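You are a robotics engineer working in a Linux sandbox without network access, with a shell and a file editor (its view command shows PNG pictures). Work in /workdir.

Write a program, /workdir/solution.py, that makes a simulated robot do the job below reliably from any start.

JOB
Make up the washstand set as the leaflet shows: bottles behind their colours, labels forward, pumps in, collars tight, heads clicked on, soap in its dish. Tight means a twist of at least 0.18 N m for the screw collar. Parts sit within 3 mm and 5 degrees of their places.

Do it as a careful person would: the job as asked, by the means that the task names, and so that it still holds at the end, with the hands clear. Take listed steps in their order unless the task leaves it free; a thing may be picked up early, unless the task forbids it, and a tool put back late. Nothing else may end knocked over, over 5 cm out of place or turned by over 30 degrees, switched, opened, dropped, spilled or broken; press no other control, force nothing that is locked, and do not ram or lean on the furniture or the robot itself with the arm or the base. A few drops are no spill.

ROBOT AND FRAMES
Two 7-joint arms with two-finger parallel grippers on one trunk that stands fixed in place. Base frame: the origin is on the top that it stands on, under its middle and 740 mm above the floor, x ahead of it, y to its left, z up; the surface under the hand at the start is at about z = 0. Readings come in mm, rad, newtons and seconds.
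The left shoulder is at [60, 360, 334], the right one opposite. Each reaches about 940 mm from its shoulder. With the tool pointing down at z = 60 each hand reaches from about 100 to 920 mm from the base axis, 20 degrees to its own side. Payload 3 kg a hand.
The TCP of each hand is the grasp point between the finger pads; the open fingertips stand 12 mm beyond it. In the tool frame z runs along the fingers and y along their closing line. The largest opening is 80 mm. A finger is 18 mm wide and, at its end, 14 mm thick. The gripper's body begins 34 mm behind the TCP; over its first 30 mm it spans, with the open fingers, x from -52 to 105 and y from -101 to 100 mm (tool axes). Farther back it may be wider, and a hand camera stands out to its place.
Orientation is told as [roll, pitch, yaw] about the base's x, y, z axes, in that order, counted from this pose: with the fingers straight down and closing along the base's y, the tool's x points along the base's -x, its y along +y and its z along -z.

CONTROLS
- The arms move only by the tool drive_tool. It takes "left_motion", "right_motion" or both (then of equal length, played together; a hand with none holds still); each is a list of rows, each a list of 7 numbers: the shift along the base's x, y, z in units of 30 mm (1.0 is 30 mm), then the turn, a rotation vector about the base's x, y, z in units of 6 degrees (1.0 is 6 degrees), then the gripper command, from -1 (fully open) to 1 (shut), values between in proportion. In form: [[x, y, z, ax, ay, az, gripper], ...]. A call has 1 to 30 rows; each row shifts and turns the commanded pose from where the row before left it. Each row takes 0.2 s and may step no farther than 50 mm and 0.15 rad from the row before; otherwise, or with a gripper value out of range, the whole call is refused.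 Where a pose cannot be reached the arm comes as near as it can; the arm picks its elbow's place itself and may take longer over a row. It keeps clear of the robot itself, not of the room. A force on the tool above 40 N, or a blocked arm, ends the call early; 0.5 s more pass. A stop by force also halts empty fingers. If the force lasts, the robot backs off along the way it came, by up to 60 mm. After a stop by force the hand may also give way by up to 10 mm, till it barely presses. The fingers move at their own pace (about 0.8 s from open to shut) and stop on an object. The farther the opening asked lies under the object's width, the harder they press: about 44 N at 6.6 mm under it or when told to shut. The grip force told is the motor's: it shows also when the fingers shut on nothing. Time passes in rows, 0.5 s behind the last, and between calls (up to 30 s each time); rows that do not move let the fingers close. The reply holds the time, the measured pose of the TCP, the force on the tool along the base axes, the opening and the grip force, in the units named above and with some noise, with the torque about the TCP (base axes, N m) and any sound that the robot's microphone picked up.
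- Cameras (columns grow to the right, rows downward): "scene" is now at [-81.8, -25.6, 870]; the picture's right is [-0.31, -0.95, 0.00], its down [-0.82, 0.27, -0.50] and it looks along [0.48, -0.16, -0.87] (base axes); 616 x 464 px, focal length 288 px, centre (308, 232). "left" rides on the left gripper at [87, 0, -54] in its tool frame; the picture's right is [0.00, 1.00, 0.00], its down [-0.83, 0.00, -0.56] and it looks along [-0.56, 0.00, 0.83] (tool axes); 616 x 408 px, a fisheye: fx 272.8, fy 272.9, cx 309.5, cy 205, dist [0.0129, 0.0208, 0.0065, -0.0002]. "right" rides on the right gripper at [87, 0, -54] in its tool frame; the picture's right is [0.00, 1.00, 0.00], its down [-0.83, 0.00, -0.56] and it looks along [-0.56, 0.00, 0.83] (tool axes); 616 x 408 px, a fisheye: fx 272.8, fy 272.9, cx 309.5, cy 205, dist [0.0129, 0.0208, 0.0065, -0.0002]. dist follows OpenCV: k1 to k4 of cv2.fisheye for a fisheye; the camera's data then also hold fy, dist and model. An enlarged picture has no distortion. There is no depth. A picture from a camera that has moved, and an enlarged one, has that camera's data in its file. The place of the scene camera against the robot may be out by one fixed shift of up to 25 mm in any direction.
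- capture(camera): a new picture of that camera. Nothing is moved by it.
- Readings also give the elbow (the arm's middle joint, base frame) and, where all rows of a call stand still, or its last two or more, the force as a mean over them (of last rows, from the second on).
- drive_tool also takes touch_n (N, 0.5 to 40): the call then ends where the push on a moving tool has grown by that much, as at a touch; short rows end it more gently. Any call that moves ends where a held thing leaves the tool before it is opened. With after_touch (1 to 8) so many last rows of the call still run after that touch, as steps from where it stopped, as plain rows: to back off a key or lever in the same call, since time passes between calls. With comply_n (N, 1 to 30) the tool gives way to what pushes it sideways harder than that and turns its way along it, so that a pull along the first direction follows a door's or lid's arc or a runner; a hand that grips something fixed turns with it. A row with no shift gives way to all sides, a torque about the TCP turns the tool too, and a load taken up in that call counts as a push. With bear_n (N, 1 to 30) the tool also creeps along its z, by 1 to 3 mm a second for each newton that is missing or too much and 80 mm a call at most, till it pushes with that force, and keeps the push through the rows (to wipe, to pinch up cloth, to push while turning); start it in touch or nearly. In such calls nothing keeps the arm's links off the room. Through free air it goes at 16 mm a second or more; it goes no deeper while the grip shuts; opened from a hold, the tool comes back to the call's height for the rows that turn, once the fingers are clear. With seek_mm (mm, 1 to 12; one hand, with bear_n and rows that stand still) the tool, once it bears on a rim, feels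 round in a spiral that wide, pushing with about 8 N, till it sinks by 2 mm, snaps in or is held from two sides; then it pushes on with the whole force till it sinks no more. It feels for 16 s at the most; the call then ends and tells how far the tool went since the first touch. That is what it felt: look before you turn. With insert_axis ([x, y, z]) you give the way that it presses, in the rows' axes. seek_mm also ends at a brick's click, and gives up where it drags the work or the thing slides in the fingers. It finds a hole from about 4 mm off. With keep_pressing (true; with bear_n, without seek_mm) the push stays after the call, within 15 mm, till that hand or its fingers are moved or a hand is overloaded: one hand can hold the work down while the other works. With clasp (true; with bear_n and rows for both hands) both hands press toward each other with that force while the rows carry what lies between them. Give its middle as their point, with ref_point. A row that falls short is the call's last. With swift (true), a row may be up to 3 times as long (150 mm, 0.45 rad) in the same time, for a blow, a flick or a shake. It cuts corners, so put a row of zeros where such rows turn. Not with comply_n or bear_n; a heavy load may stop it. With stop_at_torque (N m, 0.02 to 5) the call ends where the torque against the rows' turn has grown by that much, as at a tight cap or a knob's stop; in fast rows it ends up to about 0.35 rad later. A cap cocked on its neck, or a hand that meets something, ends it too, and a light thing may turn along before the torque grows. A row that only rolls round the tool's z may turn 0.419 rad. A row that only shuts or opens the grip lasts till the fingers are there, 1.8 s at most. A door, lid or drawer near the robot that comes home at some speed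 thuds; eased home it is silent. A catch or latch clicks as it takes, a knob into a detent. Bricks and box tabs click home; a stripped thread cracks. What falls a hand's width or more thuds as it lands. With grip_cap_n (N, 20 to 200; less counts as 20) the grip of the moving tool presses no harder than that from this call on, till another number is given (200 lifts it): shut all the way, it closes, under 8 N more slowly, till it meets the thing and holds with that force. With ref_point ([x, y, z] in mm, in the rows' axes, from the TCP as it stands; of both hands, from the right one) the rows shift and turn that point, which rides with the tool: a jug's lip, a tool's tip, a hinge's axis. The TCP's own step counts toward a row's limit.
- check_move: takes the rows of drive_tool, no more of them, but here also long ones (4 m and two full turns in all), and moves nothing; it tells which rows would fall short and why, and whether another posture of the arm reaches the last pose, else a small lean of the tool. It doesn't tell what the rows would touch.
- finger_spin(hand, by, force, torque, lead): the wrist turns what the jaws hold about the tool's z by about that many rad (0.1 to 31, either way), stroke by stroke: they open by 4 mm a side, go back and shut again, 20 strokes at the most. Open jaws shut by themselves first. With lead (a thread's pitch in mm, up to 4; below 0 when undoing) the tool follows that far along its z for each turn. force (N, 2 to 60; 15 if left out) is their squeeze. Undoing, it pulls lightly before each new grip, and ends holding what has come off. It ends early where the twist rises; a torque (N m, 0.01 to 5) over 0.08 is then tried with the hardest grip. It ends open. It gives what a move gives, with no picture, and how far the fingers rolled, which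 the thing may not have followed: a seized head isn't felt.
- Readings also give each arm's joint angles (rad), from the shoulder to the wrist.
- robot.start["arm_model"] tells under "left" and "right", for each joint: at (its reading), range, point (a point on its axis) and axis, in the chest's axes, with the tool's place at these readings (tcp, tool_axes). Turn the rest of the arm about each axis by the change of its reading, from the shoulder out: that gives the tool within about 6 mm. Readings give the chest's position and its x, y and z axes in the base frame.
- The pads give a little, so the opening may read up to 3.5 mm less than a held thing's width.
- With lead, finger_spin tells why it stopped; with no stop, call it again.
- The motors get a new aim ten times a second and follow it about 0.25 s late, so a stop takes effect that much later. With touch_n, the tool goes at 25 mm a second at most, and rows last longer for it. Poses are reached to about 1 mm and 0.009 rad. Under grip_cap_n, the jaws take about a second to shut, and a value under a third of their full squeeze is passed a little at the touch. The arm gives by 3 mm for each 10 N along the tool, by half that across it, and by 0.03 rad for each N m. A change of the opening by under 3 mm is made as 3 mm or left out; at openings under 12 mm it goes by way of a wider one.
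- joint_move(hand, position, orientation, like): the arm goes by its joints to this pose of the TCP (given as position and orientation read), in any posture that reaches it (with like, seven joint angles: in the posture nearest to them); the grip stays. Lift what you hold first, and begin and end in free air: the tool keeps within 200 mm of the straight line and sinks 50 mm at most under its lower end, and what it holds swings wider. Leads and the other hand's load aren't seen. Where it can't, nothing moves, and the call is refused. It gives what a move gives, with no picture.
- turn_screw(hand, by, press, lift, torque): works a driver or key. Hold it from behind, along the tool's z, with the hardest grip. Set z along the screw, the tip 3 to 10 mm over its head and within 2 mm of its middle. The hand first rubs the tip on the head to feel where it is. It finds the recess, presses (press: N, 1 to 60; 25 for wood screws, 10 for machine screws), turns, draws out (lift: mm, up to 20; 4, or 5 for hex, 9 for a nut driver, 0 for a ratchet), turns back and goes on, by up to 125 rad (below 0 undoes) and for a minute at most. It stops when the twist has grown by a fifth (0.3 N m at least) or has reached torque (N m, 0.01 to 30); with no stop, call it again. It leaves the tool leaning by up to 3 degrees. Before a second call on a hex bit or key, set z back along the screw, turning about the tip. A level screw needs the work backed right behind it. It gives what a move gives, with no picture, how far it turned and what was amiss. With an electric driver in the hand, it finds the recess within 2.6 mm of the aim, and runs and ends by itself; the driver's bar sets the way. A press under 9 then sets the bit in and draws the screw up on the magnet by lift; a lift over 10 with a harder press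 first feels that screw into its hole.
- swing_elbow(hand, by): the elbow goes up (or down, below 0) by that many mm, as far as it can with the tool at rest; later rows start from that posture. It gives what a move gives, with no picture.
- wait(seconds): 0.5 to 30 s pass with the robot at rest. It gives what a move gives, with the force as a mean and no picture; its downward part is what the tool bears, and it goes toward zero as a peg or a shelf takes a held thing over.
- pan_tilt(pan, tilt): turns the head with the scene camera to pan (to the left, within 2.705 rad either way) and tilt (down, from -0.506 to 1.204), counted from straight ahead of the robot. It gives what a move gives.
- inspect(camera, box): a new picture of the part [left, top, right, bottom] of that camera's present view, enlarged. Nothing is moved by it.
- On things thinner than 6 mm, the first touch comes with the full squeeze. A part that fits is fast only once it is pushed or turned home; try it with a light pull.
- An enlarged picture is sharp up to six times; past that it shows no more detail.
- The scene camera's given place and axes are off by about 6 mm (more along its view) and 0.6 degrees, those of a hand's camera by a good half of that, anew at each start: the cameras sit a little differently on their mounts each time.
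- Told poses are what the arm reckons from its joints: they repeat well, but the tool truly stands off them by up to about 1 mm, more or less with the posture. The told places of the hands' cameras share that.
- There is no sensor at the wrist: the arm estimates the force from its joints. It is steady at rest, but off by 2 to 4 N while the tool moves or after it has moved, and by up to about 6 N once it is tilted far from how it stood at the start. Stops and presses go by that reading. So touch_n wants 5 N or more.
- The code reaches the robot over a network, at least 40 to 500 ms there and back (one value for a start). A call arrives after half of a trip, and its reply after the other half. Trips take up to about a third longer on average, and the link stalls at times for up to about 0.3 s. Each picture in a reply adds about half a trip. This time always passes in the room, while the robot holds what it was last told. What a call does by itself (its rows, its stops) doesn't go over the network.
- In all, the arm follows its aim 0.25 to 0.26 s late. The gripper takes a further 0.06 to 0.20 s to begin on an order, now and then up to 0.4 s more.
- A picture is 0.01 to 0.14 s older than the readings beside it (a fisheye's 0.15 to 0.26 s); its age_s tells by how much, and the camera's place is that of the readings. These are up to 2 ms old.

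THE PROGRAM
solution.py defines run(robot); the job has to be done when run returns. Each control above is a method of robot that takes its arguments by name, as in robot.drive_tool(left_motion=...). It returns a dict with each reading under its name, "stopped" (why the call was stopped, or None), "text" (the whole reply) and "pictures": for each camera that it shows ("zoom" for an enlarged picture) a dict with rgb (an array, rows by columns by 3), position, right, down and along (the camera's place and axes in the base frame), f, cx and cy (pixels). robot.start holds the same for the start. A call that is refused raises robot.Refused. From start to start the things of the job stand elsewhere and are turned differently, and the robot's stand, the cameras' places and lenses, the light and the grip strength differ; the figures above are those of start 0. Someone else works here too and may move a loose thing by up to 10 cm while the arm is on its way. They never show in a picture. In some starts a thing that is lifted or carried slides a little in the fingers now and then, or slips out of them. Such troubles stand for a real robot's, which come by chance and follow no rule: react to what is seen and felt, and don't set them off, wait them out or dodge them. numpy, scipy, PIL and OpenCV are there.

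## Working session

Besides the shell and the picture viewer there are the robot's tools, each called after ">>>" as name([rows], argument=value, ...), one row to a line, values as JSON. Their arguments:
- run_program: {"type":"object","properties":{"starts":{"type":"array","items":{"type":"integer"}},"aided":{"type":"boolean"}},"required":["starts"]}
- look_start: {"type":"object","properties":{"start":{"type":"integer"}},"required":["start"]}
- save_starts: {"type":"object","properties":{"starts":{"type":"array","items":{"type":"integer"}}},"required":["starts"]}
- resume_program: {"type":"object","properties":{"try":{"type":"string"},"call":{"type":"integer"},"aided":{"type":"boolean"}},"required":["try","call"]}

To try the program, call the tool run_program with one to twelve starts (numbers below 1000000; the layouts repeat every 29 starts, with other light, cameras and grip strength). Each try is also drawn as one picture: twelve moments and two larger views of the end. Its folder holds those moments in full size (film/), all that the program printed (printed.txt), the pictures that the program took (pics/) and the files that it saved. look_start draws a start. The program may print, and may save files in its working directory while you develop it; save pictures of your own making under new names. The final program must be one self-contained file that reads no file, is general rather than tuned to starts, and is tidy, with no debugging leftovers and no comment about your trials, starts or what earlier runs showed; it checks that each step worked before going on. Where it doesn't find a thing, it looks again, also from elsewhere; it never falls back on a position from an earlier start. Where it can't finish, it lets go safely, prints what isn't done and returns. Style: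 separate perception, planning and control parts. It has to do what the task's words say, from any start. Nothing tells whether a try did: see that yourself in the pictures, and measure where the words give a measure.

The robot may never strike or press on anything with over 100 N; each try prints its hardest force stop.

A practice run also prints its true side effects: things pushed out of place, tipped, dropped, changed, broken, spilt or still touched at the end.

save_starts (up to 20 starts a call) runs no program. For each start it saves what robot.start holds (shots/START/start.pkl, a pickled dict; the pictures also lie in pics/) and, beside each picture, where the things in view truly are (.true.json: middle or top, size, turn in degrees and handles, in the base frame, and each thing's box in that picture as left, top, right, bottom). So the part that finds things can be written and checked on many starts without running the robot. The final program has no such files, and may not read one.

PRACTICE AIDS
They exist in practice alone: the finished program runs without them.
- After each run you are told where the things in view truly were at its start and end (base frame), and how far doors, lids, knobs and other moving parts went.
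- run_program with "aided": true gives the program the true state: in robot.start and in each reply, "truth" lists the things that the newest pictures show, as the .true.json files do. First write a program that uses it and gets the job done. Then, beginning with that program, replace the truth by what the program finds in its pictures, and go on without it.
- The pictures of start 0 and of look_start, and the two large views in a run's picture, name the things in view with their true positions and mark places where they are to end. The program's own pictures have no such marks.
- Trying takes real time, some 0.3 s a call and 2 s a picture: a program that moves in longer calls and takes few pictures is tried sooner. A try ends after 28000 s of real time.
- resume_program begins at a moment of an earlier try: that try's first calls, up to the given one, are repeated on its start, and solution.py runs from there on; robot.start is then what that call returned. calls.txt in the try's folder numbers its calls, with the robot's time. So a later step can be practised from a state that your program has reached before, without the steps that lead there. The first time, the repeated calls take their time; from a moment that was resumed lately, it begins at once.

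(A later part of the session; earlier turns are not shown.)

```bash
cd /workdir && cat src/p4_plan.py
```

```text
# ======================================================================================
# Planning
# ======================================================================================

SHOULDER = np.array([60.0, -360.0, 334.0])
JOINT_RANGE = np.array([[-2.862, -1.728, -2.862, 0.105, -2.862, -0.576, -3.648],
                        [2.862, 1.728, 2.862, 3.037, 2.862, 3.124, 2.077]])
JOINT_RESERVE = np.array([0.1, 0.1, 0.1, 0.02, 0.1, 0.08, 0.08])
PAD_DEPTH = 3.0              # the pads' middle lies this far beyond the TCP
FAR = 60.0                   # clearances beyond this count alike


def azimuth_of(points):
    return np.arctan2(points[..., 1] - SHOULDER[1], points[..., 0] - SHOULDER[0])


def radius_of(points):
    return np.linalg.norm(points[..., :2] - SHOULDER[:2], axis=-1)


def heading_of(tool):
    return np.arctan2(-tool[..., 0, 1], tool[..., 1, 1])


def arm_frames(joints):
    """The tool's pose, the elbow, the wrist and the wrist's bending axis for rows of joint angles."""
    q1, q2, q3, q4, q5, q6, q7 = joints.T
    upper_arm = turn(2, q1) @ turn(1, q2) @ turn(2, q3)
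    forearm = upper_arm @ turn(1, q4)
    hand = forearm @ turn(2, q5) @ turn(1, q6)
    elbow = SHOULDER + upper_arm @ (82.5, 0, 316)
    wrist = elbow + forearm @ (-82.5, 0, 384)
    return make_pose(wrist + hand @ (-88, 0, 207), hand @ turn(2, q7)), elbow, wrist, hand[..., 1]


def own_gaps(joints):
    """How much room the forearm and the hand leave to the arm's own shoulder and column."""
    tools, elbow, wrist, axis = arm_frames(joints)
    hinge = 72 * turn(2, joints[:, 0])[:, :, 1]
    shoulder = SHOULDER + np.stack([hinge, -hinge] + [0 * hinge - drop * UP for drop in (0, 80, 160)])
    balls = [(0.75 * wrist + 0.25 * elbow + 80 * axis, 104), (wrist + 60 * axis, 143), (wrist - 45 * axis, 124)]
    balls += [(tools[:, :3] @ (*centre, 1), reach) for centre, reach in (
        ((0, 0, -215), 146), ((0, 75, -75), 144), ((0, -75, -75), 144), ((90, 0, -65), 134))]
    return np.min([np.linalg.norm(shoulder - centre, axis=2).min(0) - reach for centre, reach in balls], 0)


def postures(tools):
    """For each tool pose the easiest joint angles that reach it, and how strained they are (inf: none do).

    The last joint is tried all over its range; the other six then follow in closed form.
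    """
    tip, middle = tools[:, :3, 3], JOINT_RANGE.mean(0)
    q7 = (azimuth_of(tip) - heading_of(tools))[:, None] + np.tile(np.arange(-180, 180, 6) * DEG, 2)
    branch = np.repeat((1, -1), q7.shape[1] // 2)
    hand = tools[:, None, :3, :3] @ turn(2, -q7)
    span = tip[:, None] - hand @ (-88, 0, 207) - SHOULDER
    upper, lower = np.hypot(82.5, 316), np.hypot(82.5, 384)
    with np.errstate(invalid='ignore'):
        q4 = (np.arccos(((span ** 2).sum(2) - upper ** 2 - lower ** 2) / (2 * upper * lower))
              + np.arctan2(82.5, 316) + np.arctan2(82.5, 384))
        in_forearm = turn(1, -q4) @ (82.5, 0, 316) + (-82.5, 0, 384)
        x, y, z = np.einsum('nkij,nki->jnk', hand, span)
        q6 = branch * np.arccos(in_forearm[..., 2] / np.hypot(x, z)) - np.arctan2(x, z)
        q5 = np.arctan2(0, in_forearm[..., 0]) - np.arctan2(y, x * np.cos(q6) + z * np.sin(q6))
        arm = hand @ turn(1, -q6) @ turn(2, -q5) @ turn(1, -q4)
        side = np.where(arm[..., 2, 0] > 0, -1, 1)
        q1 = np.arctan2(side * arm[..., 1, 2], side * arm[..., 0, 2])
        q2 = side * np.arccos(np.clip(arm[..., 2, 2], -1, 1))
        q3 = np.arctan2(side * arm[..., 2, 1], -side * arm[..., 2, 0])
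        joints = middle + wrap(np.stack([q1, q2, q3, q4, q5, q6, q7], -1) - middle)
        spare = np.minimum(joints - JOINT_RANGE[0], JOINT_RANGE[1] - joints) / JOINT_RESERVE
        strain = (2 * ramp(spare, 4, 1).sum(2) + 0.4 * q3 ** 2 + joints[..., 4] ** 2
                  + 20 * ramp((arm @ (82.5, 0, 316))[..., 2], 200, 0))
        strain[~(spare > 1).all(2)] = np.inf
    live = np.isfinite(strain)
    room = own_gaps(joints[live])
    strain[live] += np.where(room > 2, 2 * ramp(room, 30, 0), np.inf)
    rows, best = np.arange(len(tools)), strain.argmin(1)
    return np.nan_to_num(joints[rows, best]), strain[rows, best]


def box_gaps(tools, boxes, points, as_drums=False):
    """For each tool pose, the least distance from the boxes that ride on it to the points."""
    gaps = np.full(len(tools), FAR)
    boxes = np.array(boxes, np.float32)
    low, high = boxes[:, 0].min(0) - FAR, boxes[:, 1].max(0) + FAR
    for index, tool in enumerate(tools):
        local = ((points - tool[:3, 3]) @ tool[:3, :3]).astype(np.float32)
        if as_drums:
            local[:, 0], local[:, 1] = np.hypot(local[:, 0], local[:, 1]), 0
        local = local[((local > low) & (local < high)).all(1)]
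        if len(local):
            beyond = np.maximum(boxes[:, 0, None] - local, local - boxes[:, 1, None])
            distances = np.linalg.norm(np.maximum(beyond, 0), axis=2) + np.minimum(beyond.max(2), 0)
            gaps[index] = min(FAR, distances.min())
    return gaps


def table_gaps(tools, boxes):
    corners = np.vstack([box_corners(extent) for extent in boxes])
    return (tools[:, 2, :3] @ corners.T).min(1) + tools[:, 2, 3]


class Obstacles:
    """The things that the arm has to miss. Hosts are those that the fingers work on."""

    def __init__(self, things, hosts=()):
        def skins(group):
            return np.vstack([np.zeros((0, 3))] + [place(thing.pose, thing.shape.skin) for thing in group])
        self.all = skins(things)
        self.foreign = skins(thing for thing in things if thing not in hosts)
        self.tall = self.all[(self.all[:, 2] > 90) & (radius_of(self.all) > 110)]

    def clearance(self, tools, joints, opening, load=None):
        """The least gap from fingers, hand, forearm and load (its grasp and boxes) to anything."""
        if not len(tools):
            return np.zeros(0)
        low, high = tools[:, :3, 3].min(0), tools[:, :3, 3].max(0)

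        def near(points, reach):
            return points[np.linalg.norm(points - np.clip(points, low, high), axis=1) < reach + FAR]
        fingers = finger_boxes(opening)
        gaps = [box_gaps(tools, fingers, near(self.foreign, 80)), table_gaps(tools, fingers) + 3,
                box_gaps(tools, HAND_BOXES, near(self.all, 180)), table_gaps(tools, HAND_BOXES),
                box_gaps(tools, WRIST_DRUMS, near(self.tall, 300), as_drums=True)]
        if load:
            carried = tools @ inverse(load[0])
            gaps += [box_gaps(carried, load[1], near(self.foreign, 140)), table_gaps(carried, load[1])]
        _, elbow, wrist, axis = arm_frames(joints)
        tall = near(self.tall, 480)
        for (share, aside, radius), side in itertools.product(((0, 42, 58), (0.3, 55, 66), (0.6, 20, 66)), (-1, 1)):
            centres = wrist + share * (elbow - wrist) + side * aside * axis
            squares = (centres ** 2).sum(1)[:, None] + (tall ** 2).sum(1) - 2 * centres @ tall.T
            gaps += [np.sqrt(squares.min(1, initial=1e6)) - radius, centres[:, 2] - radius]
        return np.min(gaps, 0)

    def costs(self, tools, opening, rises=(0,), least=2.5):
        """How awkward each tool pose is, also when lifted by the rises; inf where it can't be had."""
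        costs = np.zeros(len(tools))
        for rise in rises:
            live = np.flatnonzero(np.isfinite(costs))
            lifted = raised(tools[live], rise)
            joints, strain = postures(lifted)
            gaps, reached = np.zeros(len(live)), np.isfinite(strain)
            gaps[reached] = self.clearance(lifted[reached], joints[reached], opening)
            costs[live] = np.where(gaps > least, np.maximum(costs[live], strain + 30 / np.maximum(gaps, 1)), np.inf)
        return costs


@dataclass
class Grasps:
    """Ways to hold a part. Those of one family are alike once the part is in its place."""
    poses: np.ndarray        # the tool in the part's frame
    widths: np.ndarray
    families: np.ndarray
    costs: np.ndarray


def grasps_of(kind, upright):
    """The grasps on a standing part, or else the wider choice for one that has to be stood up."""
    leans, depths = (kind.leans, (0,)) if upright else (range(-80, 81, 10), (0, 4))
    spout = np.vstack([tube((0, -y, 17.8), (0, -y - 1, 17.8), 3.3) for y in range(13, 36, 3)])
    rows, families = [], {}
    for (heading, width, y, cost), lean, depth in itertools.product(kind.grips, leans, depths):
        rotation = tool_rotation(heading * DEG, lean * DEG)
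        height = max(kind.grip_height, kind.tip_floor + 9 * np.cos(lean * DEG) + 9.5 * abs(np.sin(lean * DEG)))
        pose = make_pose((0, y, height) - (PAD_DEPTH + depth) * rotation[:, 2], rotation)
        if kind is HEADS and y == 0 and box_gaps(pose[None], finger_boxes(width), spout)[0] < 1:
            continue
        mirrored = kind.symmetry == 180 and heading >= 180
        family = (heading % kind.symmetry if kind.symmetry else 0, -y if mirrored else y, lean, depth)
        rows.append((pose, width, families.setdefault(family, len(families)),
                     cost + (lean / 18) ** 2 * upright + depth / 2))
    return Grasps(*map(np.array, zip(*rows)))


def grasp_costs(obstacles, grasps, pose, play, rises, wanted=None):
    """The cost of each grasp on a part at this pose, with the fingers so much wider than the part."""
    tools = pose @ grasps.poses
    usable = (abs(tools[:, 2, 1]) < 0.3) & (tools[:, 2, 2] < -0.1) & (True if wanted is None else wanted)
    costs = np.full(len(tools), np.inf)
    for width in set(grasps.widths[usable]):
        group = usable & (grasps.widths == width)
        costs[group] = obstacles.costs(tools[group], min(80, width + play), rises)
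    return costs


def best_pairs(grasps, pick_costs, put_costs):
    """(cost, grasp to pick with, grasp to put down with) for each family, the cheapest first."""
    pairs = []
    for family in set(grasps.families):
        members = np.flatnonzero(grasps.families == family)
        pick, put = members[pick_costs[members].argmin()], members[put_costs[members].argmin()]
        pairs.append((pick_costs[pick] + put_costs[put] + grasps.costs[pick], pick, put))
    return sorted(pair for pair in pairs if np.isfinite(pair[0]))


def routes_over(start, goal):
    """The straight way between two postures, then ways that pass ever higher over the table."""
    yield [start, goal]
    for height, reach in itertools.product((130, 190, 250, 310, 370, 430), (700, 430)):
        overs = arm_frames(np.array([start, goal]))[0]
        overs[:, 2, 3] = np.maximum(overs[:, 2, 3], height)
        radii, outward = radius_of(overs[:, :3, 3]), turn(2, azimuth_of(overs[:, :3, 3]))[:, :, 0]
        overs[:, :3, 3] -= np.maximum(radii - reach, 0)[:, None] * outward
        for _ in range(5):
            joints, strain = postures(overs)
            overs[:, :3, 3] += 25 * (strain > 3)[:, None] * outward
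        if np.isfinite(strain).all():
            yield [start, *joints, goal]


def search_route(is_free, start, goal):
    """A way between two postures from two random trees that grow toward easy postures and toward each other."""
    random = np.random.default_rng(0)
    azimuths = random.uniform(-1.5, 1.7, 500)
    easy, strain = postures(np.array([
        make_pose(place(flat_pose(*SHOULDER[:2], 0, azimuth), random.uniform((280, 0, 100), (600, 0, 450))),
                  tool_rotation(random.uniform(-np.pi, np.pi), random.uniform(-0.4, 0.4))) for azimuth in azimuths]))
    trees = [[[start]], [[goal]]]        # a node is the whole way to it
    for index, target in enumerate(easy[strain < 4]):
        own, other = trees[index % 2], trees[1 - index % 2]
        for _ in range(4):
            way = min(own, key=lambda way: np.linalg.norm(way[-1] - target))
            step = way[-1] + random.uniform(0.15, 0.9) * unit(unit(target - way[-1]) + random.normal(0, 0.25, 7))
            if not is_free([way[-1], step]):
                break
            own.append(way + [step])
            rest = min(other, key=lambda way: np.linalg.norm(way[-1] - step))
            if is_free([step, rest[-1]]):
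                route = own[-1] + rest[::-1]
                return route[::-1] if index % 2 else route
    raise Trouble('no free way for the arm')


def plan_route(obstacles, start, goal, opening, load=None):
    """Postures that lead from the start posture to the goal posture, clear of the things and of the arm itself."""
    ends = np.array([start, goal])
    end_tools = arm_frames(ends)[0]
    end_gaps, own_room = obstacles.clearance(end_tools, ends, opening, load), min(0, own_gaps(ends).min() - 1)
    steepest = min(np.cos(50 * DEG), -end_tools[:, 2, 2].max() - 0.1)

    def is_free(route):
        samples = np.vstack([np.linspace(a, b, 2 + int((abs(b - a) / (*6 * [0.05], 0.15)).max()))
                             for a, b in zip(route, route[1:])])
        tools = arm_frames(samples)[0]
        if (((samples < JOINT_RANGE[0] + 0.01) | (samples > JOINT_RANGE[1] - 0.01)).any()
                or own_gaps(samples).min() < own_room or -tools[:, 2, 2].max() < steepest):
            return False
        from_ends = np.linalg.norm(tools[:, None, :3] - end_tools[:, :3], axis=2) @ (100, 100, 0, 1)
        wanted = np.minimum(25, (np.minimum(end_gaps, 0.7 * end_gaps) + 0.08 * from_ends - 2).min(1))
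        return all((obstacles.clearance(tools[part], samples[part], opening, load) >= wanted[part]).all()
                   for part in (np.s_[2::6], np.s_[:]))

    route = next(filter(is_free, routes_over(start, goal)), None) or search_route(is_free, start, goal)
    short = [0]
    while short[-1] < len(route) - 1:
        here = short[-1]
        short.append(next((far for far in range(len(route) - 1, here + 1, -1) if is_free([route[here], route[far]])),
                          here + 1))
    return [route[index] for index in short]


def view_poses(target, distance, headings, leans):
    """Tool poses from which the camera has the target in the part of its view that is free of the fingers."""
    rotations = np.array([tool_rotation(heading, lean) for heading in headings for lean in leans])
    sight = np.array([-np.sin(24 * DEG), 0, np.cos(24 * DEG)])
    return make_pose(target - rotations @ (CAMERA_IN_TOOL[:3, 3] + distance * sight), rotations)


def survey_poses():
    """Tool poses high over the table whose pictures together show all of it."""
    stations = [(-62, 21), (-40, -6), (-18, 21), (4, -6), (26, 21), (44, -6), (70, -2), (70, 21)]
    return [make_pose(place(flat_pose(*SHOULDER[:2], 0, azimuth * DEG), (330, 0, 380)),
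                      tool_rotation(azimuth * DEG, lean * DEG)) for azimuth, lean in stations]


def best_view(things, points, distance, joints, heading=None, leans=(-10, 5, 20, 35), lowest=0):
    """A tool pose near the present posture with a clear view of the points, about from the heading if given."""
    target = points.mean(0)
    headings = np.arange(0, 360, 30) * DEG if heading is None else heading + np.arange(-45, 46, 15) * DEG
    obstacles, screens = Obstacles(things), [thing.screen for thing in things]
    for farther in (0, 60, 130):
        tools = view_poses(target, distance + farther, headings, np.array(leans) * DEG)
        costs = obstacles.costs(tools, 80, least=18) + np.where(tools[:, 2, 3] < lowest, np.inf, 0)
        costs += 0.5 * np.linalg.norm(postures(tools)[0] - joints, axis=1)
        if heading is not None:
            costs += 4 * abs(wrap(heading_of(tools) - heading))
        for index in np.flatnonzero(np.isfinite(costs)):
            eye = place(tools[index], CAMERA_IN_TOOL[:3, 3])
            costs[index] += 30 * blocked(eye, points + 0.1 * (eye - points), screens).mean()
        if np.isfinite(costs).any():
            return tools[costs.argmin()]
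    raise Trouble('no place to look from')


PICK_PLAY, PUT_PLAY = 16, 10         # by so much the fingers open wider than the part
HOVER = 55                           # the hand looks from so far above its grasp


def plan_transfer(things, part, goal, rise, pick_hosts=(), put_hosts=(), lift=HOVER):
    """The ways to take a part to a goal that is met from the rise above: (cost, pick grasp, put grasp, width)."""
    grasps = grasps_of(part.kind, tilt_of(part.pose) < 20 * DEG)
    picks = grasp_costs(Obstacles(things, [part, *pick_hosts]), grasps, part.pose, PICK_PLAY, {0, HOVER, lift})
    puts = grasp_costs(Obstacles([thing for thing in things if thing is not part], put_hosts), grasps, goal,
                       PUT_PLAY, {0, HOVER, rise}, np.isin(grasps.families, grasps.families[np.isfinite(picks)]))
    return [(cost, grasps.poses[pick], grasps.poses[put], grasps.widths[pick])
            for cost, pick, put in best_pairs(grasps, picks, puts)]


def peep_pose(obstacles, tool, opening, load, points):
    """A pose at or beside the given one from which the load leaves the points in view."""
    away = turn(2, heading_of(tool))[:, 0]
    tools = np.array([shifted(tool, aside * away + up * UP)
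                      for aside, up in ((0, 0), (15, 0), (30, 0), (30, 20), (45, 15), (0, 30), (60, 25))])
    joints, strain = postures(tools)
    gaps = obstacles.clearance(tools, joints, opening, load)
    costs = np.arange(len(tools)) * 0.02
    for index, pose in enumerate(tools):
        screens = [(pose, hand_screens(opening)), (pose @ inverse(load[0]), np.array(load[1]) + [[-3], [3]])]
        costs[index] += blocked(place(pose, CAMERA_IN_TOOL[:3, 3]), points, screens).mean()
    costs[1:][np.isinf(strain[1:]) | (gaps[1:] < min(8, gaps[0] - 0.5))] = np.inf
    return tools[costs.argmin()]


def plan_strokes(things, stack, collar):
    """The tool in the collar's frame at the start of a clockwise stroke, and the angle free for the stroke."""
    grasps, obstacles = grasps_of(COLLARS, True), Obstacles(things, stack)
    grasps.poses = raised(grasps.poses, 1.5)
    tight = flat_pose(*collar.pose[:2, 3], POCKET_FLOOR + COLLAR_TIGHT)
    costs = grasp_costs(obstacles, grasps, tight, 12, (0, HOVER)) + grasps.costs
    wrists = postures(tight @ grasps.poses)[0][:, 6]
    best = (np.inf, None, 0)
    for family in set(grasps.families):
        members = np.flatnonzero(grasps.families == family)
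        for first, steps in itertools.product(range(len(members)), (2, 3, 4, 6, 8)):
            span = members[(first - np.arange(steps + 1)) % len(members)]
            cost = costs[span].max() + 30 / steps
            if cost < best[0] and (abs(np.diff(wrists[span])) < 0.7).all():
                best = (cost, grasps.poses[span[0]], steps * 2 * np.pi / len(members))
    if best[1] is None:
        raise Trouble('no room to turn the collar')
    return best[1:]


def plan_push(things, stack, top):
    """The tool pose at which the shut fingertips touch a point from above."""
    tools, costs = [], []
    for heading, lean in itertools.product(ALL_ROUND, (0, -12, 12, 24, 36)):
        rotation = tool_rotation(heading * DEG, lean * DEG)
        tools.append(make_pose(top - rotation @ (-8 * np.sign(lean), 0, 12), rotation))
        costs.append(abs(lean) / 3)
    costs = costs + Obstacles(things, stack).costs(np.array(tools), 0, (-4, 30))
    if np.isinf(costs.min()):
        raise Trouble('no room to push the head')
    return tools[costs.argmin()]
```

```bash
cd /workdir && cat src/p6_job.py
```

```text
# ======================================================================================
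# The job
# ======================================================================================

TRIES = 4
TWIST = 0.33                 # N m: well over the asked twist, as the arm only estimates it
LIKELY = 0.4                 # a fit with a lower score is taken as a miss


class Worker:
    """Finds the parts and moves them about."""

    def __init__(self, robot):
        self.calibration = Calibration()
        self.arm = Arm(robot, self.calibration)
        self.scene = Scene()
        self.caddy = self.stand = None
        self.held = self.grasp = None        # the part in the fingers, and the tool's pose in that part's frame

    @property
    def load(self):
        return self.held and (self.grasp, self.held.shape.boxes)

    def travel(self, tool, opening=None):
        """Takes the hand to a pose, round or over what is in the way, and sets empty fingers to an opening."""
        arm = self.arm
        joints, strain = postures(tool[None])
        if np.isinf(strain[0]):
            raise Trouble('a pose is out of reach')
        obstacles = Obstacles(self.scene.others(self.held))
        arm.follow(plan_route(obstacles, arm.joints, joints[0], arm.width, self.load))
        if opening is not None and opening != arm.opening:
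            arm.grip(opening)

    def look_at(self, points, margin, distance=230, **wishes):
        self.travel(best_view(self.scene.things, points, distance, self.arm.joints, **wishes), 80)
        return self.arm.zoom(points, margin)

    def sweep(self):
        """Wide pictures of the whole table."""
        pictures = []
        for tool in survey_poses():
            self.travel(tool, 80)
            pictures.append(self.arm.capture())
        return pictures

    def explore(self):
        """Finds the leaflet, the caddy, the stand and the parts, and calibrates the camera on the caddy."""
        arm, scene = self.arm, self.scene
        arm.glide(raised(arm.tool, max(0, 380 - arm.tool[2, 3])))
        wide = self.sweep()
        self.calibration.wood = wood_tints(wide)
        found = []
        for name, shape, find in (('leaflet', LEAFLET, find_leaflet), ('caddy', CADDY, find_caddy),
                                  ('stand', STAND, find_stand)):
            score, pose = find(wide, scene.screens())
            dbg(name, round(score, 2))
            if score < 0.5:
                raise Trouble(f'the {name} was not found')
            found.append(scene.add(name, shape, pose, 'pale'))
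        leaflet, self.caddy, self.stand = found
        wall = scene.add('wall', WALL, leaflet.pose)

        self.calibrate(wide)
        leaflet.pose = wall.pose = fit_pose(wide, LEAFLET, 'pale', leaflet.pose, ON_TABLE,
                                            scene.screens(leaflet, wall), COARSE[2:] + FINE[:2]).pose
        self.find_pumps()
        for colour in BOTTLE_COLOURS:
            self.find_parts(wide, colour, [BOTTLES])
        self.find_parts(wide, 'pink', [SOAPS])
        self.find_parts(wide, 'black', 3 * [COLLARS, HEADS])
        dbg_scene(self)

    def calibrate(self, wide):
        """Looks at the caddy from all sides and fits its pose together with the camera's mount."""
        caddy, close = self.caddy, []
        for side in (170, 80, -10, -100):
            close.append(self.look_at(caddy.corners, 0, 250, heading=azimuth_of(caddy.middle) + side * DEG,
                                      leans=(0, 12), lowest=175))
        fit = fit_pose(close + wide, CADDY, 'pale', caddy.pose, (30, 30, 0.3, 0.002, 0.002, 0.3),
                       self.scene.screens(caddy), COARSE[1:] + FINE, mount_slack=(4, 4, 4, 0.008, 0.008, 0.008))
        dbg('calibrated', fit.sharp, self.calibration.mount[:3, 3], rotation_vector(self.calibration.mount[:3, :3]) / DEG)
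        if fit.sharp < 0.6:
            raise Trouble('the caddy is not where it seemed to be')
        caddy.pose = flat_pose(*fit.pose[:2, 3], 0, yaw_of(fit.pose))
        self.colours = mark_colours(close, caddy)

    def find_pumps(self):
        """Fits the pumps in their stand, and the stand to them."""
        stand = self.stand
        holes = [stand.pose @ flat_pose(x, 0, STAND_TOP) for x in STAND_HOLES]
        picture = self.look_at(np.array([hole[:3, 3] + 15 * UP for hole in holes]), 35, lowest=220)
        fits = [fit_pose([picture], INSERT, 'pale', hole, resting_slack(INSERTS, hole), self.scene.screens())
                for hole in holes]
        dbg('pumps', [round(fit.score, 2) for fit in fits])
        pumps = [self.scene.add('pump', INSERT, fit.pose, 'pale', INSERTS) for fit in fits if fit.score > LIKELY]
        if len(pumps) == 3:
            row = np.array([pump.pose[:2, 3] for pump in pumps])
            stand.pose = flat_pose(*row.mean(0), 0, np.arctan2(*(row[2] - row[0])[::-1]))

    def find_parts(self, wide, colour, kinds):
        """Takes a close look at each spot of a colour in the wide pictures, till parts of these kinds are found."""
        scene, missing = self.scene, list(kinds)
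        height, radius = (70, 28) if BOTTLES in kinds else (17, 24 if SOAPS in kinds else 16)
        for strength, spot in find_spots(wide, colour, height, radius, scene.things)[:len(kinds) + 4]:
            if not missing:
                break
            if any(np.linalg.norm((thing.middle - spot)[:2]) < 20 for thing in scene.things if thing.kind):
                continue
            try:
                picture = self.look_at(spot + box_corners(box(radius, radius, height)), 30, lowest=175)
            except Trouble:
                continue
            kind, fit = identify([picture], set(kinds), colour, spot, scene.screens(), standing=True)
            dbg('spot', colour, round(strength, 2), spot, kind.name, round(fit.score, 2), fit.seen)
            if fit.score > LIKELY and kind in missing:
                missing.remove(kind)
                name = f'{colour} bottle' if kind is BOTTLES else kind.name
                part = scene.add(name, kind.shape, fit.pose, colour, kind)
                if kind is BOTTLES:
                    self.find_label(part, [picture])

    def find_label(self, bottle, pictures):
        """Looks round a bottle till its label is found, and makes that side the front of its frame."""
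        for _ in range(5):
            signs = label_signs(pictures, bottle, self.scene.screens(bottle))
            side = label_side(signs)
            dbg('label', signs, side)
            if side is not None:
                bottle.pose = bottle.pose @ flat_pose(0, 0, 0, side * np.pi / 2)
                return
            open_sides = np.flatnonzero(~(signs < 0.25)) if not (signs < 0.25).all() else np.arange(4)
            facing = yaw_of(bottle.pose) + (open_sides[len(pictures) % len(open_sides)] + 1) * np.pi / 2
            try:
                pictures.append(self.look_at(bottle.corners, 10, 250, heading=facing, leans=(-20, -8, 4), lowest=175))
            except Trouble:
                pictures.append(pictures[-1])
        raise Trouble(f'the label of the {bottle.name} was not found')

    def take(self, part, pick, put, width, lift):
        """Looks at a part from above its grasp, grips it and lifts it."""
        arm, scene = self.arm, self.scene
        self.travel(raised(part.pose @ pick, HOVER), min(80, width + PICK_PLAY))
        fit = fit_pose([arm.zoom(part.corners, 15)], part.shape, part.colour, part.pose,
                       resting_slack(part.kind, part.pose), scene.screens(part), COARSE[1:] + FINE)
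        moved = np.linalg.norm(place(fit.pose, part.shape.middle) - part.middle)
        dbg('take', part.name, 'score', round(fit.score, 2), 'seen', round(fit.seen, 2), 'moved', round(moved, 1), vs_truth(part, fit.pose))
        if fit.score < LIKELY:
            raise Trouble(f'the {part.name} is not where it was')
        turned, part.pose = angle_between(fit.pose, part.pose), fit.pose
        if moved > 5 or turned > 10 * DEG:
            raise Trouble(f'the {part.name} has moved')
        arm.settle(raised(part.pose @ pick, HOVER))
        if arm.feel(raised(arm.aim, -HOVER), step=5, force=8):
            arm.glide(raised(arm.aim, HOVER))
            raise Trouble(f'the hand met something at the {part.name}')
        arm.grip(0, grip_cap_n=part.kind.squeeze)
        dbg('width', arm.width, width, arm.reading['right_grip_force'])
        if not -4 < arm.width - width < 2.5:
            arm.grip(min(80, width + PICK_PLAY))
            arm.glide(raised(arm.aim, HOVER))
            raise Trouble(f'the grip missed the {part.name}')
        self.held, self.grasp = part, put
        arm.trace([raised(arm.aim, 16)], step=4)
        arm.glide(raised(arm.aim, lift - 16), step=12)

    def aim_load(self, seat):
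        """Sees how the load sits in the fingers and where its seat is, till it hangs right above that."""
        arm, scene, part = self.arm, self.scene, self.held
        for _ in range(TRIES):
            over = raised(seat.goal() @ self.grasp, seat.rise)
            obstacles = Obstacles(scene.others(part), seat.hosts)
            peep = peep_pose(obstacles, over, arm.width, self.load, seat.landmarks())
            if np.linalg.norm(peep[:3, 3] - arm.tool[:3, 3]) > 70 or angle_between(peep, arm.tool) > 30 * DEG:
                self.travel(peep)
            else:
                arm.glide(peep, step=12)
            part.pose = arm.tool @ inverse(self.grasp)
            picture = arm.zoom(np.vstack([part.corners, seat.landmarks()]), 8)
            fit = fit_held(picture, part, self.grasp, scene.screens(part))
            dbg('held', part.name, 'score', round(fit.score, 2), 'seen', round(fit.seen, 2), 'slip', (inverse(part.pose) @ fit.pose)[:3, 3], round(angle_between(fit.pose, part.pose) / DEG, 1), vs_truth(part, fit.pose))
            if fit.score < LIKELY:
                raise Trouble(f'the {part.name} is not seen in the fingers')
            part.pose, self.grasp = fit.pose, inverse(fit.pose) @ arm.tool
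            seat.refit(picture, scene)
            better = raised(seat.goal() @ self.grasp, seat.rise)
            if np.linalg.norm(better[:3, 3] - over[:3, 3]) < 4 and angle_between(better, over) < 3 * DEG:
                arm.settle(better)
                return
        raise Trouble(f'the {part.name} does not come to rest in the fingers')

    def lower(self, seat):
        """Lowers the load till it touches. Tells how far above its goal it then is."""
        arm = self.arm
        bottom = raised(arm.aim, -seat.rise - 4)
        if not (seat.rise > 40 and arm.feel(raised(bottom, 30), step=5)):
            arm.feel(bottom, step=2.5)
        return arm.tool[2, 3] - bottom[2, 3] - 4

    def let_go(self):
        """Opens the fingers a little and draws them off upward."""
        arm, part = self.arm, self.held
        part.pose = arm.tool @ inverse(self.grasp)
        arm.grip(min(80, arm.width + PUT_PLAY + 1))
        self.held = self.grasp = None
        arm.glide(raised(arm.aim, HOVER), step=10)


@dataclass
class Seat:
    """Where a part goes: a pose in the frame of its host, met from straight above."""
    host: Thing
    pose: np.ndarray
    rise: float                  # the part hangs clear this far above its goal
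    catch: float                 # a touch higher than this above the goal is a miss
    marks: np.ndarray            # points of the host that the camera needs to see
    hosts: list                  # the things that the fingers work close to
    facing: Thing                # the thing that gives the direction

    def goal(self):
        return flat_pose(*place(self.host.pose, self.pose[:3, 3]), yaw_of(self.facing.pose))

    def landmarks(self):
        return place(self.host.pose, self.marks)

    def refit(self, picture, scene):
        host = self.host
        slack = (3, 3, 0.3, 0.003, 0.003, 1e-4 if host.shape is INSERT else 0.02)
        fit = fit_pose([picture], host.shape, host.colour, host.pose, slack, scene.screens(host), COARSE[3:] + FINE)
        dbg('host', host.name, 'score', round(fit.score, 2), 'sharp', round(fit.sharp, 2), 'seen', round(fit.seen, 2), 'moved', (fit.pose - host.pose)[:3, 3], vs_truth(host, fit.pose))
        if fit.sharp < LIKELY:
            raise Trouble(f'the {host.name} is not where it was')
        host.pose = fit.pose


class Washstand(Worker):
    """Makes up the set, step by step."""

    def seat_for(self, kind, pocket):
        caddy, stack = self.caddy, self.stacks.get(pocket, [])
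        if kind is SOAPS:
            return Seat(caddy, DISH, 40, 3, rectangle(0, DISH[1, 3], 35, 24, LEDGE_TOP)[:, 0], [], caddy)
        if kind is BOTTLES:
            return Seat(caddy, flat_pose(POCKET_X[pocket], POCKET_Y, POCKET_FLOOR), 45, 3,
                        rectangle(POCKET_X[pocket], POCKET_Y, 40, 40, BLOCK_TOP)[:, 0], [], caddy)
        if kind is INSERTS:
            return Seat(stack[0], make_pose(NECK_TOP * UP), 120, 2.5, ring(12, NECK_TOP, 8), stack, caddy)
        stem = np.vstack([ring(4, z, 4) for z in (16, 25, 34)])
        if kind is COLLARS:
            return Seat(stack[1], make_pose((COLLAR_LOOSE - NECK_TOP) * UP), 52, 10, stem, stack, caddy)
        return Seat(stack[1], make_pose((HEAD_HOME - NECK_TOP) * UP), 28, 10.6, stem, stack, caddy)

    def install(self, kind, pocket):
        """Fetches a part of this kind and sets it in its place."""
        arm, scene, seat = self.arm, self.scene, self.seat_for(kind, pocket)
        lift = 120 if kind is INSERTS else HOVER
        options = [(*plan, part) for part in scene.loose(kind, self.colours[pocket] if kind is BOTTLES else None)
                   for plan in plan_transfer(scene.things, part, seat.goal(), seat.rise, [self.stand] * (kind is INSERTS),
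                                             seat.hosts, lift)[:1]]
        if not options:
            raise Trouble(f'no {kind.name} can be taken to its place')
        cost, pick, put, width, part = min(options, key=lambda option: option[0])
        dbg('==', part.name, pocket, 'cost', round(cost, 1), 'lean', round(np.degrees(np.arctan2(pick[2, 0], -pick[2, 2]))), 't', arm.reading['t'])
        self.take(part, pick, put, width, lift)
        for _ in range(TRIES):
            self.aim_load(seat)
            height = self.lower(seat)
            dbg('touch at', round(height, 1))
            if height < seat.catch:
                break
            arm.glide(raised(arm.aim, seat.rise - height), step=10)
        else:
            raise Trouble(f'the {part.name} does not go into its place')
        if kind is HEADS:
            arm.feel(raised(arm.aim, -height - 6), step=1.5, force=12)
        self.let_go()
        part.pose = raised(seat.goal(), 0)
        self.check(part, seat.goal())
        part.seated = True
        self.stacks.setdefault(pocket, []).append(part)

    def check(self, part, goal):
        """Measures a part in its place. Tells its shift from the goal, its tilt and its turn."""
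        slack = (3, 3, 3, 0.05, 0.05, 0.1 if part.kind.look_alike else 1e-4)
        points = part.corners if part.kind is not INSERTS else place(part.pose, ring(12, 0, 4).tolist() + [(0, 0, 34)])
        fit = fit_pose([self.arm.zoom(points, 15)], part.shape, part.colour, part.pose, slack,
                       self.scene.screens(part), COARSE[2:] + FINE)
        shift, spin = (fit.pose - goal)[:3, 3], wrap(yaw_of(fit.pose) - yaw_of(goal))
        dbg('check', part.name, 'score', round(fit.score, 2), 'seen', round(fit.seen, 2), 'shift', shift, 'tilt', round(tilt_of(fit.pose) / DEG, 1), 'spin', round(spin / DEG, 1), vs_truth(part, fit.pose))
        if fit.score < LIKELY:
            raise Trouble(f'the {part.name} is not seen in its place')
        part.pose = fit.pose
        return shift, tilt_of(fit.pose), spin

    def tighten(self, pocket):
        """Screws a collar down, stroke by stroke, till the fingers slip on it with more than the asked twist."""
        arm, stack = self.arm, self.stacks[pocket]
        collar = stack[2]
        grasp, angle = plan_strokes(self.scene.things, stack, collar)
        dbg('strokes of', round(angle / DEG), 'lean', round(np.degrees(np.arctan2(grasp[2, 0], -grasp[2, 2]))))
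        centre, lowest = collar.pose[:2, 3], POCKET_FLOOR + COLLAR_TIGHT

        def hand(height, turned):
            return flat_pose(*centre, height, -turned) @ grasp
        height, total, stops = POCKET_FLOOR + COLLAR_LOOSE, 0, 0
        self.travel(hand(height + HOVER, 0), 46)
        if arm.feel(hand(height, 0), step=5, force=8):
            raise Trouble('the hand met something at the collar')
        while stops < 2:
            if total > 12 * np.pi:
                raise Trouble('the collar does not get tight')
            turns = np.arange(0, min(angle, 40 * DEG), 2 * DEG) if stops else np.linspace(0, angle, 1 + int(angle / 0.12))
            heights = np.maximum(lowest, height - THREAD_PITCH * turns / (2 * np.pi))
            arm.grip(0, grip_cap_n=np.interp(total, (7 * np.pi, 10 * np.pi), (27, 42)))
            through = arm.trace([hand(*pair) for pair in zip(heights[1:], turns[1:])], stop_at_torque=TWIST)
            turned = wrap(heading_of(hand(0, 0)) - heading_of(arm.tool))
            height, total = np.interp(turned, turns, heights), total + max(turned, 30 * DEG)
            stops = 0 if through else stops + 1
            dbg_stroke(arm, collar, total, turned, through, hand(height, turned))
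            arm.grip(44)
            if stops < 2:
                arm.trace([hand(height, back) for back in np.linspace(turned, 0, 2 + int(abs(turned) / 0.125))[1:]])
        arm.glide(raised(arm.aim, HOVER), step=10)
        collar.pose = flat_pose(*centre, lowest)
        self.check(collar, collar.pose)

    def click(self, pocket):
        """Pushes a head home with the shut fingertips."""
        arm, stack = self.arm, self.stacks[pocket]
        head = stack[3]
        goal = flat_pose(*head.pose[:2, 3], POCKET_FLOOR + HEAD_HOME, yaw_of(self.caddy.pose))
        tool = plan_push(self.scene.things, stack, place(goal, 23.7 * UP))
        self.travel(raised(tool, 30))
        arm.grip(0, grip_cap_n=20)
        arm.feel(raised(tool, 11), step=5)
        dbg_push(self, head, tool)
        arm.glide(raised(tool, 30), step=6)
        arm.grip(60)
        self.check(head, goal)

    def make_up(self):
        self.stacks = {}
        self.explore()
        pockets = sorted(range(3), key=lambda k: radius_of(place(self.caddy.pose, (POCKET_X[k], POCKET_Y, 0))))
        for kind, finish in ((BOTTLES, None), (INSERTS, None), (COLLARS, self.tighten), (HEADS, self.click)):
            for pocket in pockets:
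                self.install(kind, pocket)
                if finish:
                    finish(pocket)
        self.install(SOAPS, None)
        self.look_at(self.caddy.corners + 60 * UP, 40, 330, lowest=250)


def run(robot):
    park_left_arm(robot)
    Washstand(robot).make_up()
```

```bash
cd /workdir && cat dev/base.py dev/truth.py dev/build.py dev/scan.py dev/t_route.py dev/t_plan.py dev/t_find.py dev/par.sh; ls runs shots
```

```text
import sys,pickle,json,glob,os,time; sys.path.insert(0,'.')
for f in sorted(glob.glob('src/p*.py'),key=lambda f:f.split('/')[1].split('_')[0]): exec(compile(open(f).read(),f,'exec'))
from mont import mont
np.set_printoptions(precision=2,suppress=True,linewidth=200)
def layout(s):
    T={}
    for c in ('scene','left','right'):
        j=json.load(open(f'shots/{s}/pics/000_{c}.true.json')); j=j if isinstance(j,list) else j.get('things',j)
        for t in j: T[(t['name'],tuple(t['centre']))]=t
    return list(T.values())
def true_pose(t):
    n=t['name']; x,y,z=t['centre']; a=t['yaw']*DEG
    if 'pump head' in n: return flat_pose(x-11.5*np.sin(a),y+11.5*np.cos(a),z-12,a)
    if 'insert' in n: return flat_pose(x,y,z+35.5,a)
    return flat_pose(x,y,t['foot_top_z'][0],a)
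def true_things(ts):
    out=[]
    for t in ts:
        n=t['name']; T=true_pose(t)
        if 'caddy' in n: out.append(Thing('caddy',CADDY,T,'pale'))
        elif 'bottle' in n: out.append(Thing(n.split()[0]+' bottle',BOTTLE,T,n.split()[0],BOTTLES))
        elif 'insert' in n: out.append(Thing('pump',INSERT,T,'pale',INSERTS))
        elif 'collar' in n: out.append(Thing('collar',COLLAR,T,'black',COLLARS))
        elif 'pump head' in n: out.append(Thing('head',HEAD,T,'black',HEADS))
        elif 'soap' in n: out.append(Thing('soap',SOAP,T,'pink',SOAPS))
        elif 'leaflet' in n: out+=[Thing('leaflet',LEAFLET,T),Thing('wall',WALL,T)]
    ins=[t for t in out if t.kind is INSERTS]
    if len(ins)==3: out.append(Thing('stand',STAND,flat_pose(*np.mean([t.pose[:2,3] for t in ins],0),0,yaw_of(ins[0].pose))))
    return out+[Thing('mast',MAST,np.eye(4)),Thing('arm foot',ARM_FOOT,flat_pose(*SHOULDER[:2]))]
def dbg(*a): print(*a)
def load(run):
    run=glob.glob(f'runs/{int(run):03d}_*')[0] if str(run).isdigit() else run
    L=pickle.load(open(run+'/log.pkl','rb'))
    for n,k,r in L:
        if isinstance(r,dict):
            for v in (r.get('pictures') or {}).values(): v['rgb']=cv2.imdecode(np.frombuffer(v['rgb'],np.uint8),1)
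    return L
def pictures_of(L,cal):
    st={}; out=[]
    for i,(n,k,r) in enumerate(L):
        if not isinstance(r,dict): continue
        st.update(r)
        if n in('capture','inspect'):
            p=Picture(list(r['pictures'].values())[0],cal,(told_pose(st,'right'),hand_screens(st['right_grip_width']))); p.truth=r.get('truth'); p.call=i; p.st=dict(st); out.append(p)
    return out
def overlay(p,shape,pose,col=(0,0,255),im=None,blockers=()):
    im=p.rgb[...,::-1].copy() if im is None else im
    pts,_,_=outline(p,shape,pose,400); pts=pts[p.shows(pts,blockers)]
    for u,v in p.project(pts): cv2.circle(im,(int(round(u)),int(round(v))),0,col,-1)
    return im
def cal_of(d):
    import re
    L=load(d); cal=Calibration(); P=pictures_of(L,cal); cal.wood=wood_tints(P[:8])
    txt=open(d+'/dbg.txt').read() if os.path.exists(d+'/dbg.txt') else open(d+'/printed.txt').read()
    m=re.search(r'calibrated \S+ \[(.*?)\] \[(.*?)\]',txt); cal.mount=make_pose(np.array(m[1].split(),float),from_rotation_vector(np.array(m[2].split(),float)*DEG))
    return L,P,txt
def calls_of(txt,word):
    import re
    return [int(x) for x in re.findall(r'\[(\d+)\] '+word,txt)]
def nearest_truth(p,key,point=None):
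    point=p.hand[0][:3,3] if point is None else point
    return min([t for t in p.truth if key in t['name']],key=lambda t:np.linalg.norm(np.array(t['centre'])-point))
def true_of(part,pose,truth):
    key={'pump':'insert','head':'pump head'}.get(part.name,part.name.replace(' bottle',' pump bottle'))
    ts=[t for t in truth or [] if key in t['name']]; m=place(pose,part.shape.middle)
    return min(ts,key=lambda t:np.linalg.norm(np.array(t['centre'])-m)) if ts else None
def vs_truth(part,pose):
    t=true_of(part,pose,_REC.truth)
    if not t: return ''
    m=place(pose,{'pump':(0,0,-35.5),'head':(0,-11.5,12),'collar':(0,0,9.2)}.get(part.name,part.shape.middle))
    y='' if part.kind and not part.kind.look_alike else f" yaw {wrap(np.degrees(yaw_of(pose))-t['yaw'],180 if part.name in('soap','stand') else 360):.1f}"
    return f"|err {(m-t['centre']).round(1)}{y} tilt {tilt_of(pose)/DEG:.1f}/{t['tilt']}"
def dbg_scene(w):
    seen={}
    for n,k,r in _REC.log:
        if isinstance(r,dict):
            for t in r.get('truth') or []: seen[t['name'],tuple(t['centre'])]=t
    if not seen: return
    old,_REC.truth=_REC.truth,list(seen.values())
    dbg('scene:','; '.join(t.name+vs_truth(t,t.pose)[4:].split(' tilt')[0] for t in w.scene.things if t.name not in('mast','arm foot','wall')),w.colours); _REC.truth=old
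def near_truth(key,xy):
    ts=[t for t in _REC.truth or [] if key in t['name']]
    return min(ts,key=lambda t:np.linalg.norm(np.array(t['centre'][:2])-xy)) if ts else {'yaw':np.nan,'centre':[np.nan]*3,'foot_top_z':[np.nan]*2,'tilt':0}
def dbg_stroke(arm,collar,total,turned,through,want):
    if total>4.5*np.pi or not through:
        t=near_truth('collar',collar.pose[:2,3]); dbg('stroke',round(total/DEG),round(turned/DEG),'' if through else 'STOP','Tz',arm.reading['right_torque'][2],'dz',round(arm.tool[2,3]-want[2,3],1),'true yaw',t['yaw'],t['foot_top_z'][0])
def dbg_push(w,head,tool):
    arm=w.arm; xy=head.pose[:2,3]
    def rep(what):
        h=near_truth('pump head',xy); i=near_truth('insert',xy); snap='snap' in arm.reading['text']
        dbg('PUSH',what,'SNAP' if snap else '-','dz',round(arm.tool[2,3]-tool[2,3],1),'F',arm.reading['right_force'],'head z',h['foot_top_z'][0],'yaw',h['yaw'],'rel',wrap(h['yaw']-i['yaw'],360)); return snap
    rep('before')
    for f in (18,30):
        arm.feel(raised(tool,-16),step=1.2,force=f)
        if rep(f'touch {f}'): return
    arm.call('drive_tool',right_motion=[[0,0,0,0,0,0,1]]*25,bear_n=30); arm.aim=arm.tool
    s=rep('bear 30')
    arm.trace([raised(arm.aim,12)],step=3); arm.aim=arm.tool
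    if s: return
    try: arm.feel(raised(tool,-18),step=1.2,force=37)
    except Trouble as e: dbg(e)
    if rep('touch 37'): return
    for k in range(6):
        arm.call('drive_tool',right_motion=[[0,0,0,0,0,0,1]]*(10 if k==0 else 1)+[[0,0,0,0,0,0.25,1]]*5,bear_n=28,keep_pressing=True); arm.aim=arm.tool
        if rep(f'twist {k}'): break
    arm.trace([raised(arm.aim,12)],step=3); arm.aim=arm.tool
"""build.py [final | extra files...]: joins the parts into solution.py"""
import sys,glob,re
parts=sorted(glob.glob('src/p*.py'),key=lambda f:f.split('/')[1].split('_')[0])
text=''.join(open(f).read() for f in parts)
if sys.argv[1:]==['final']:
    text=''.join(l for l in text.splitlines(True) if not l.lstrip().startswith("dbg"))
else:
    text+=''.join('\n\n'+open(f).read() for f in sys.argv[1:])+open('dev/rec.py').read()
compile(text,'solution.py','exec'); open('solution.py','w').write(text); print(len(text.splitlines()),'lines')
"""scan.py runs...: jumps of things away from the hand, slips in the hand, tilts of placed things"""
exec(open('dev/base.py').read())
for d in sys.argv[1:]:
    L=pickle.load(open(d+'/log.pkl','rb')); st={}; known=[]; out=[]; held=None
    for i,(n,k,r) in enumerate(L):
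        if not isinstance(r,dict): continue
        st.update(r); T=told_pose(st,'right'); gripping=st['right_grip_force']>10 and st['right_grip_width']>3
        ts=r.get('truth') or []
        for t in ts:
            c=np.array(t['centre']); loc=place(inverse(T),c)
            inhand=abs(loc[1])<25 and abs(loc[0])<45 and -30<loc[2]<70
            same=[x for x in known if x['name']==t['name']]
            m=min(same,key=lambda x:np.linalg.norm(x['c']-c)) if same else None
            if gripping and inhand and not('insert' in t['name'] and st['right_grip_width']>20) and not('bottle' in t['name'] and st['right_grip_width']<40) and not ('collar' in t['name'] and not 28<st['right_grip_width']<35) and not('caddy' in t['name'] or 'board' in t['name'] or 'stand' in t['name']):
                if held and held[0]==t['name'] and np.linalg.norm(held[1]-loc)>2.2: out.append(f"[{i}]{n[:5]} SLIP {t['name']} {(loc-held[1]).round(1)} tilt {t['tilt']}"); held=(t['name'],loc)
                if not held or held[0]!=t['name']: held=(t['name'],loc)
                if m is not None and (m.get('h') or np.linalg.norm(m['c']-c)<15): m.update(c=c,h=1,tilt=t['tilt'])
                else:
                    hs=[x for x in same if x.get('h')]
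                    if hs: hs[0].update(c=c,tilt=t['tilt'])
                continue
            if m is not None and np.linalg.norm(m['c']-c)<5:
                if abs(t['tilt']-m['tilt'])>4: out.append(f"[{i}] TILT {t['name']} {t['tilt']}"); m['tilt']=t['tilt']
                if not gripping: m['h']=0
                continue
            if len(same)<(3 if any(w in t['name'] for w in('insert','collar','head')) else 1): known.append(dict(name=t['name'],c=c,tilt=t['tilt'])); 
            else:
                hs=[x for x in same if x.get('h')]; m=hs[0] if hs else m
                out.append(f"[{i}]{n[:5]} MOVED {t['name']} {m['c']}->{c} tilt {t['tilt']} tool {T[:3,3].round()}"); m.update(c=c,tilt=t['tilt'],h=0)
            if t['tilt']>3 and i<25: out.append(f"[{i}] LYING {t['name']} {c} {t['tilt']}")
        if not gripping: held=None
    print(d.split('/')[1],len(L),*out[:14],sep='\n   ')
exec(open('dev/base.py').read())
for s in map(int,sys.argv[1:]):
    things=true_things(layout(s)); q=postures(survey_poses()[3][None])[0][0]; out=[]; t0=time.time()
    for part in [t for t in things if t.kind and t.kind is not INSERTS]:
        g=grasps_of(part.kind,True); c=grasp_costs(Obstacles(things,[part]),g,part.pose,PICK_PLAY,{0,HOVER})+g.costs
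        if not np.isfinite(c.min()): out.append(f'{part.name}:NONE'); continue
        i=c.argmin(); goal=postures(raised(part.pose@g.poses[i],HOVER)[None])[0][0]; t1=time.time()
        try: r=len(plan_route(Obstacles(things),q,goal,80))
        except Trouble: r='NOWAY'
        if c.min()>8 or r=='NOWAY' or time.time()-t1>1: out.append(f'{part.name} r{radius_of(part.middle):.0f} c{c.min():.0f} n{r} {time.time()-t1:.1f}s')
    print(s,round(time.time()-t0),'; '.join(out))
exec(open('dev/base.py').read())
def lean_of(T): return np.degrees(np.arctan2(T[2,0],-T[2,2])).round()
for s in map(int,sys.argv[1:]) if sys.argv[1:] else range(20):
    t0=time.time(); things=true_things(layout(s)); C=[t for t in things if t.name=='caddy'][0]; line=[]
    stacks=[[] for _ in range(3)]
    def do(part,goal,hosts):
        g=grasps_of(part.kind,True); o1=Obstacles(things,[part]+[t for t in things if t.name=='stand' and part.kind is INSERTS]); o2=Obstacles([t for t in things if t is not part],hosts)
        pick=grasp_costs(o1,g,part.pose,16,(0,60)); put=grasp_costs(o2,g,goal,10,(0,50,100),np.isin(g.families,g.families[np.isfinite(pick)]))
        p=best_pairs(g,pick,put); p0=part.pose; part.pose=goal
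        if not p: line.append(f"{part.name[:6]}:NONE(pick {np.isfinite(pick).sum()} put {np.isfinite(grasp_costs(o2,g,goal,10,(0,50,100))).sum()})"); return
        c,i,j=p[0]; A=(p0@g.poses[i])[None]; B=(goal@g.poses[j])[None]; qa,sa=postures(A); qb,sb=postures(B)
        ex=f"[s{sa[0]:.0f},{sb[0]:.0f} g{o1.clearance(A,qa,min(80,g.widths[i]+16))[0]:.0f},{o2.clearance(B,qb,g.widths[i]+10)[0]:.0f}]" if c>11 else ''
        line.append(f"{part.name[:1]}:{lean_of(g.poses[i]):.0f}/{c:.0f}{ex}")
    order=sorted(range(3),key=lambda k:radius_of(place(C.pose,(POCKET_X[k],POCKET_Y,0))))
    for k in order:
        b=[t for t in things if t.colour==('yellow','green','purple')[k]][0]; do(b,C.pose@flat_pose(POCKET_X[k],POCKET_Y,12),[]); stacks[k].append(b)
    for kind,z in ((INSERTS,NECK_TOP),(COLLARS,COLLAR_LOOSE),(HEADS,HEAD_HOME)):
        for k,p in zip(order,[t for t in things if t.kind is kind]):
            do(p,raised(stacks[k][0].pose,z),stacks[k]); stacks[k].append(p)
    do([t for t in things if t.kind is SOAPS][0],raised(C.pose@DISH,2.5),[])
    print(s,' '.join(line),f'{time.time()-t0:.1f}s',flush=True)
exec(open('dev/base.py').read())
def err(T,U,period=360): return f"{np.linalg.norm((T-U)[:2,3]):.0f}mm/{wrap(np.degrees(yaw_of(T)-yaw_of(U)),period):.1f}"
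for s in map(int,sys.argv[1:]) if sys.argv[1:] else range(20):
    t0=time.time(); cal=Calibration(); P=pictures_of(load(glob.glob(f'runs/01[01]_start{s}')[0]),cal); W=P[:8]; cal.wood=wood_tints(W)
    th=true_things(layout(s)); T={t.name:t for t in th}; known=[T['mast'],T['arm foot']]
    a,L=find_leaflet(W,[t.screen for t in known]); known.append(Thing('leaflet',LEAFLET,L))
    b,C=find_caddy(W,[t.screen for t in known]); known.append(Thing('caddy',CADDY,C))
    c,S=find_stand(W,[t.screen for t in known]); known.append(Thing('stand',STAND,S))
    line=f"{s} L{a:.2f} {err(L,T['leaflet'].pose)} C{b:.2f} {err(C,T['caddy'].pose)} S{c:.2f} {err(S,T['stand'].pose,180)}"
    for col,h,r in (('yellow',70,28),('green',70,28),('purple',70,28),('pink',16,24),('black',17,16)):
        sp=find_spots(W,col,h,r,known); mine=[t for t in th if t.colour==col]
        line+=f' |{col[0]} '+' '.join(f"{v:.2f}:{min(np.linalg.norm(p[:2]-t.pose[:2,3]) for t in mine):.0f}" for v,p in sp[:len(mine)+2])
    print(line,f'{time.time()-t0:.0f}s',flush=True)
#!/bin/bash
# par.sh script [args split in two halves]
export OMP_NUM_THREADS=1 OPENBLAS_NUM_THREADS=1; f=$1; shift; a=("$@"); [ ${#a[@]} -eq 0 ] && a=($(seq 0 19)); n=$(( (${#a[@]}+1)/2 ))
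python3 $f "${a[@]:0:n}" > tmp/o1 2>&1 & python3 $f "${a[@]:n}" > tmp/o2 2>&1; wait; cat tmp/o1 tmp/o2
runs:
002_start1
003_start0
004_start0
005_start0
006_start0
007_start0
008_start0
009_start0
009_start12
010_start0
010_start1
010_start2
010_start3
010_start4
010_start5
010_start6
010_start7
010_start8
010_start9
011_start10
011_start11
011_start12
011_start13
011_start14
011_start15
011_start16
011_start17
011_start18
011_start19
012_start0
013_start0
014_start0
014_start12
014_start13
014_start15
014_start3
014_start7
015_start1
015_start2
015_start3
015_start4
015_start5
015_start6
015_start7
015_start8

shots:
0
1
10
11
12
13
14
15
16
17
18
19
2
3
4
5
6
7
8
9
```

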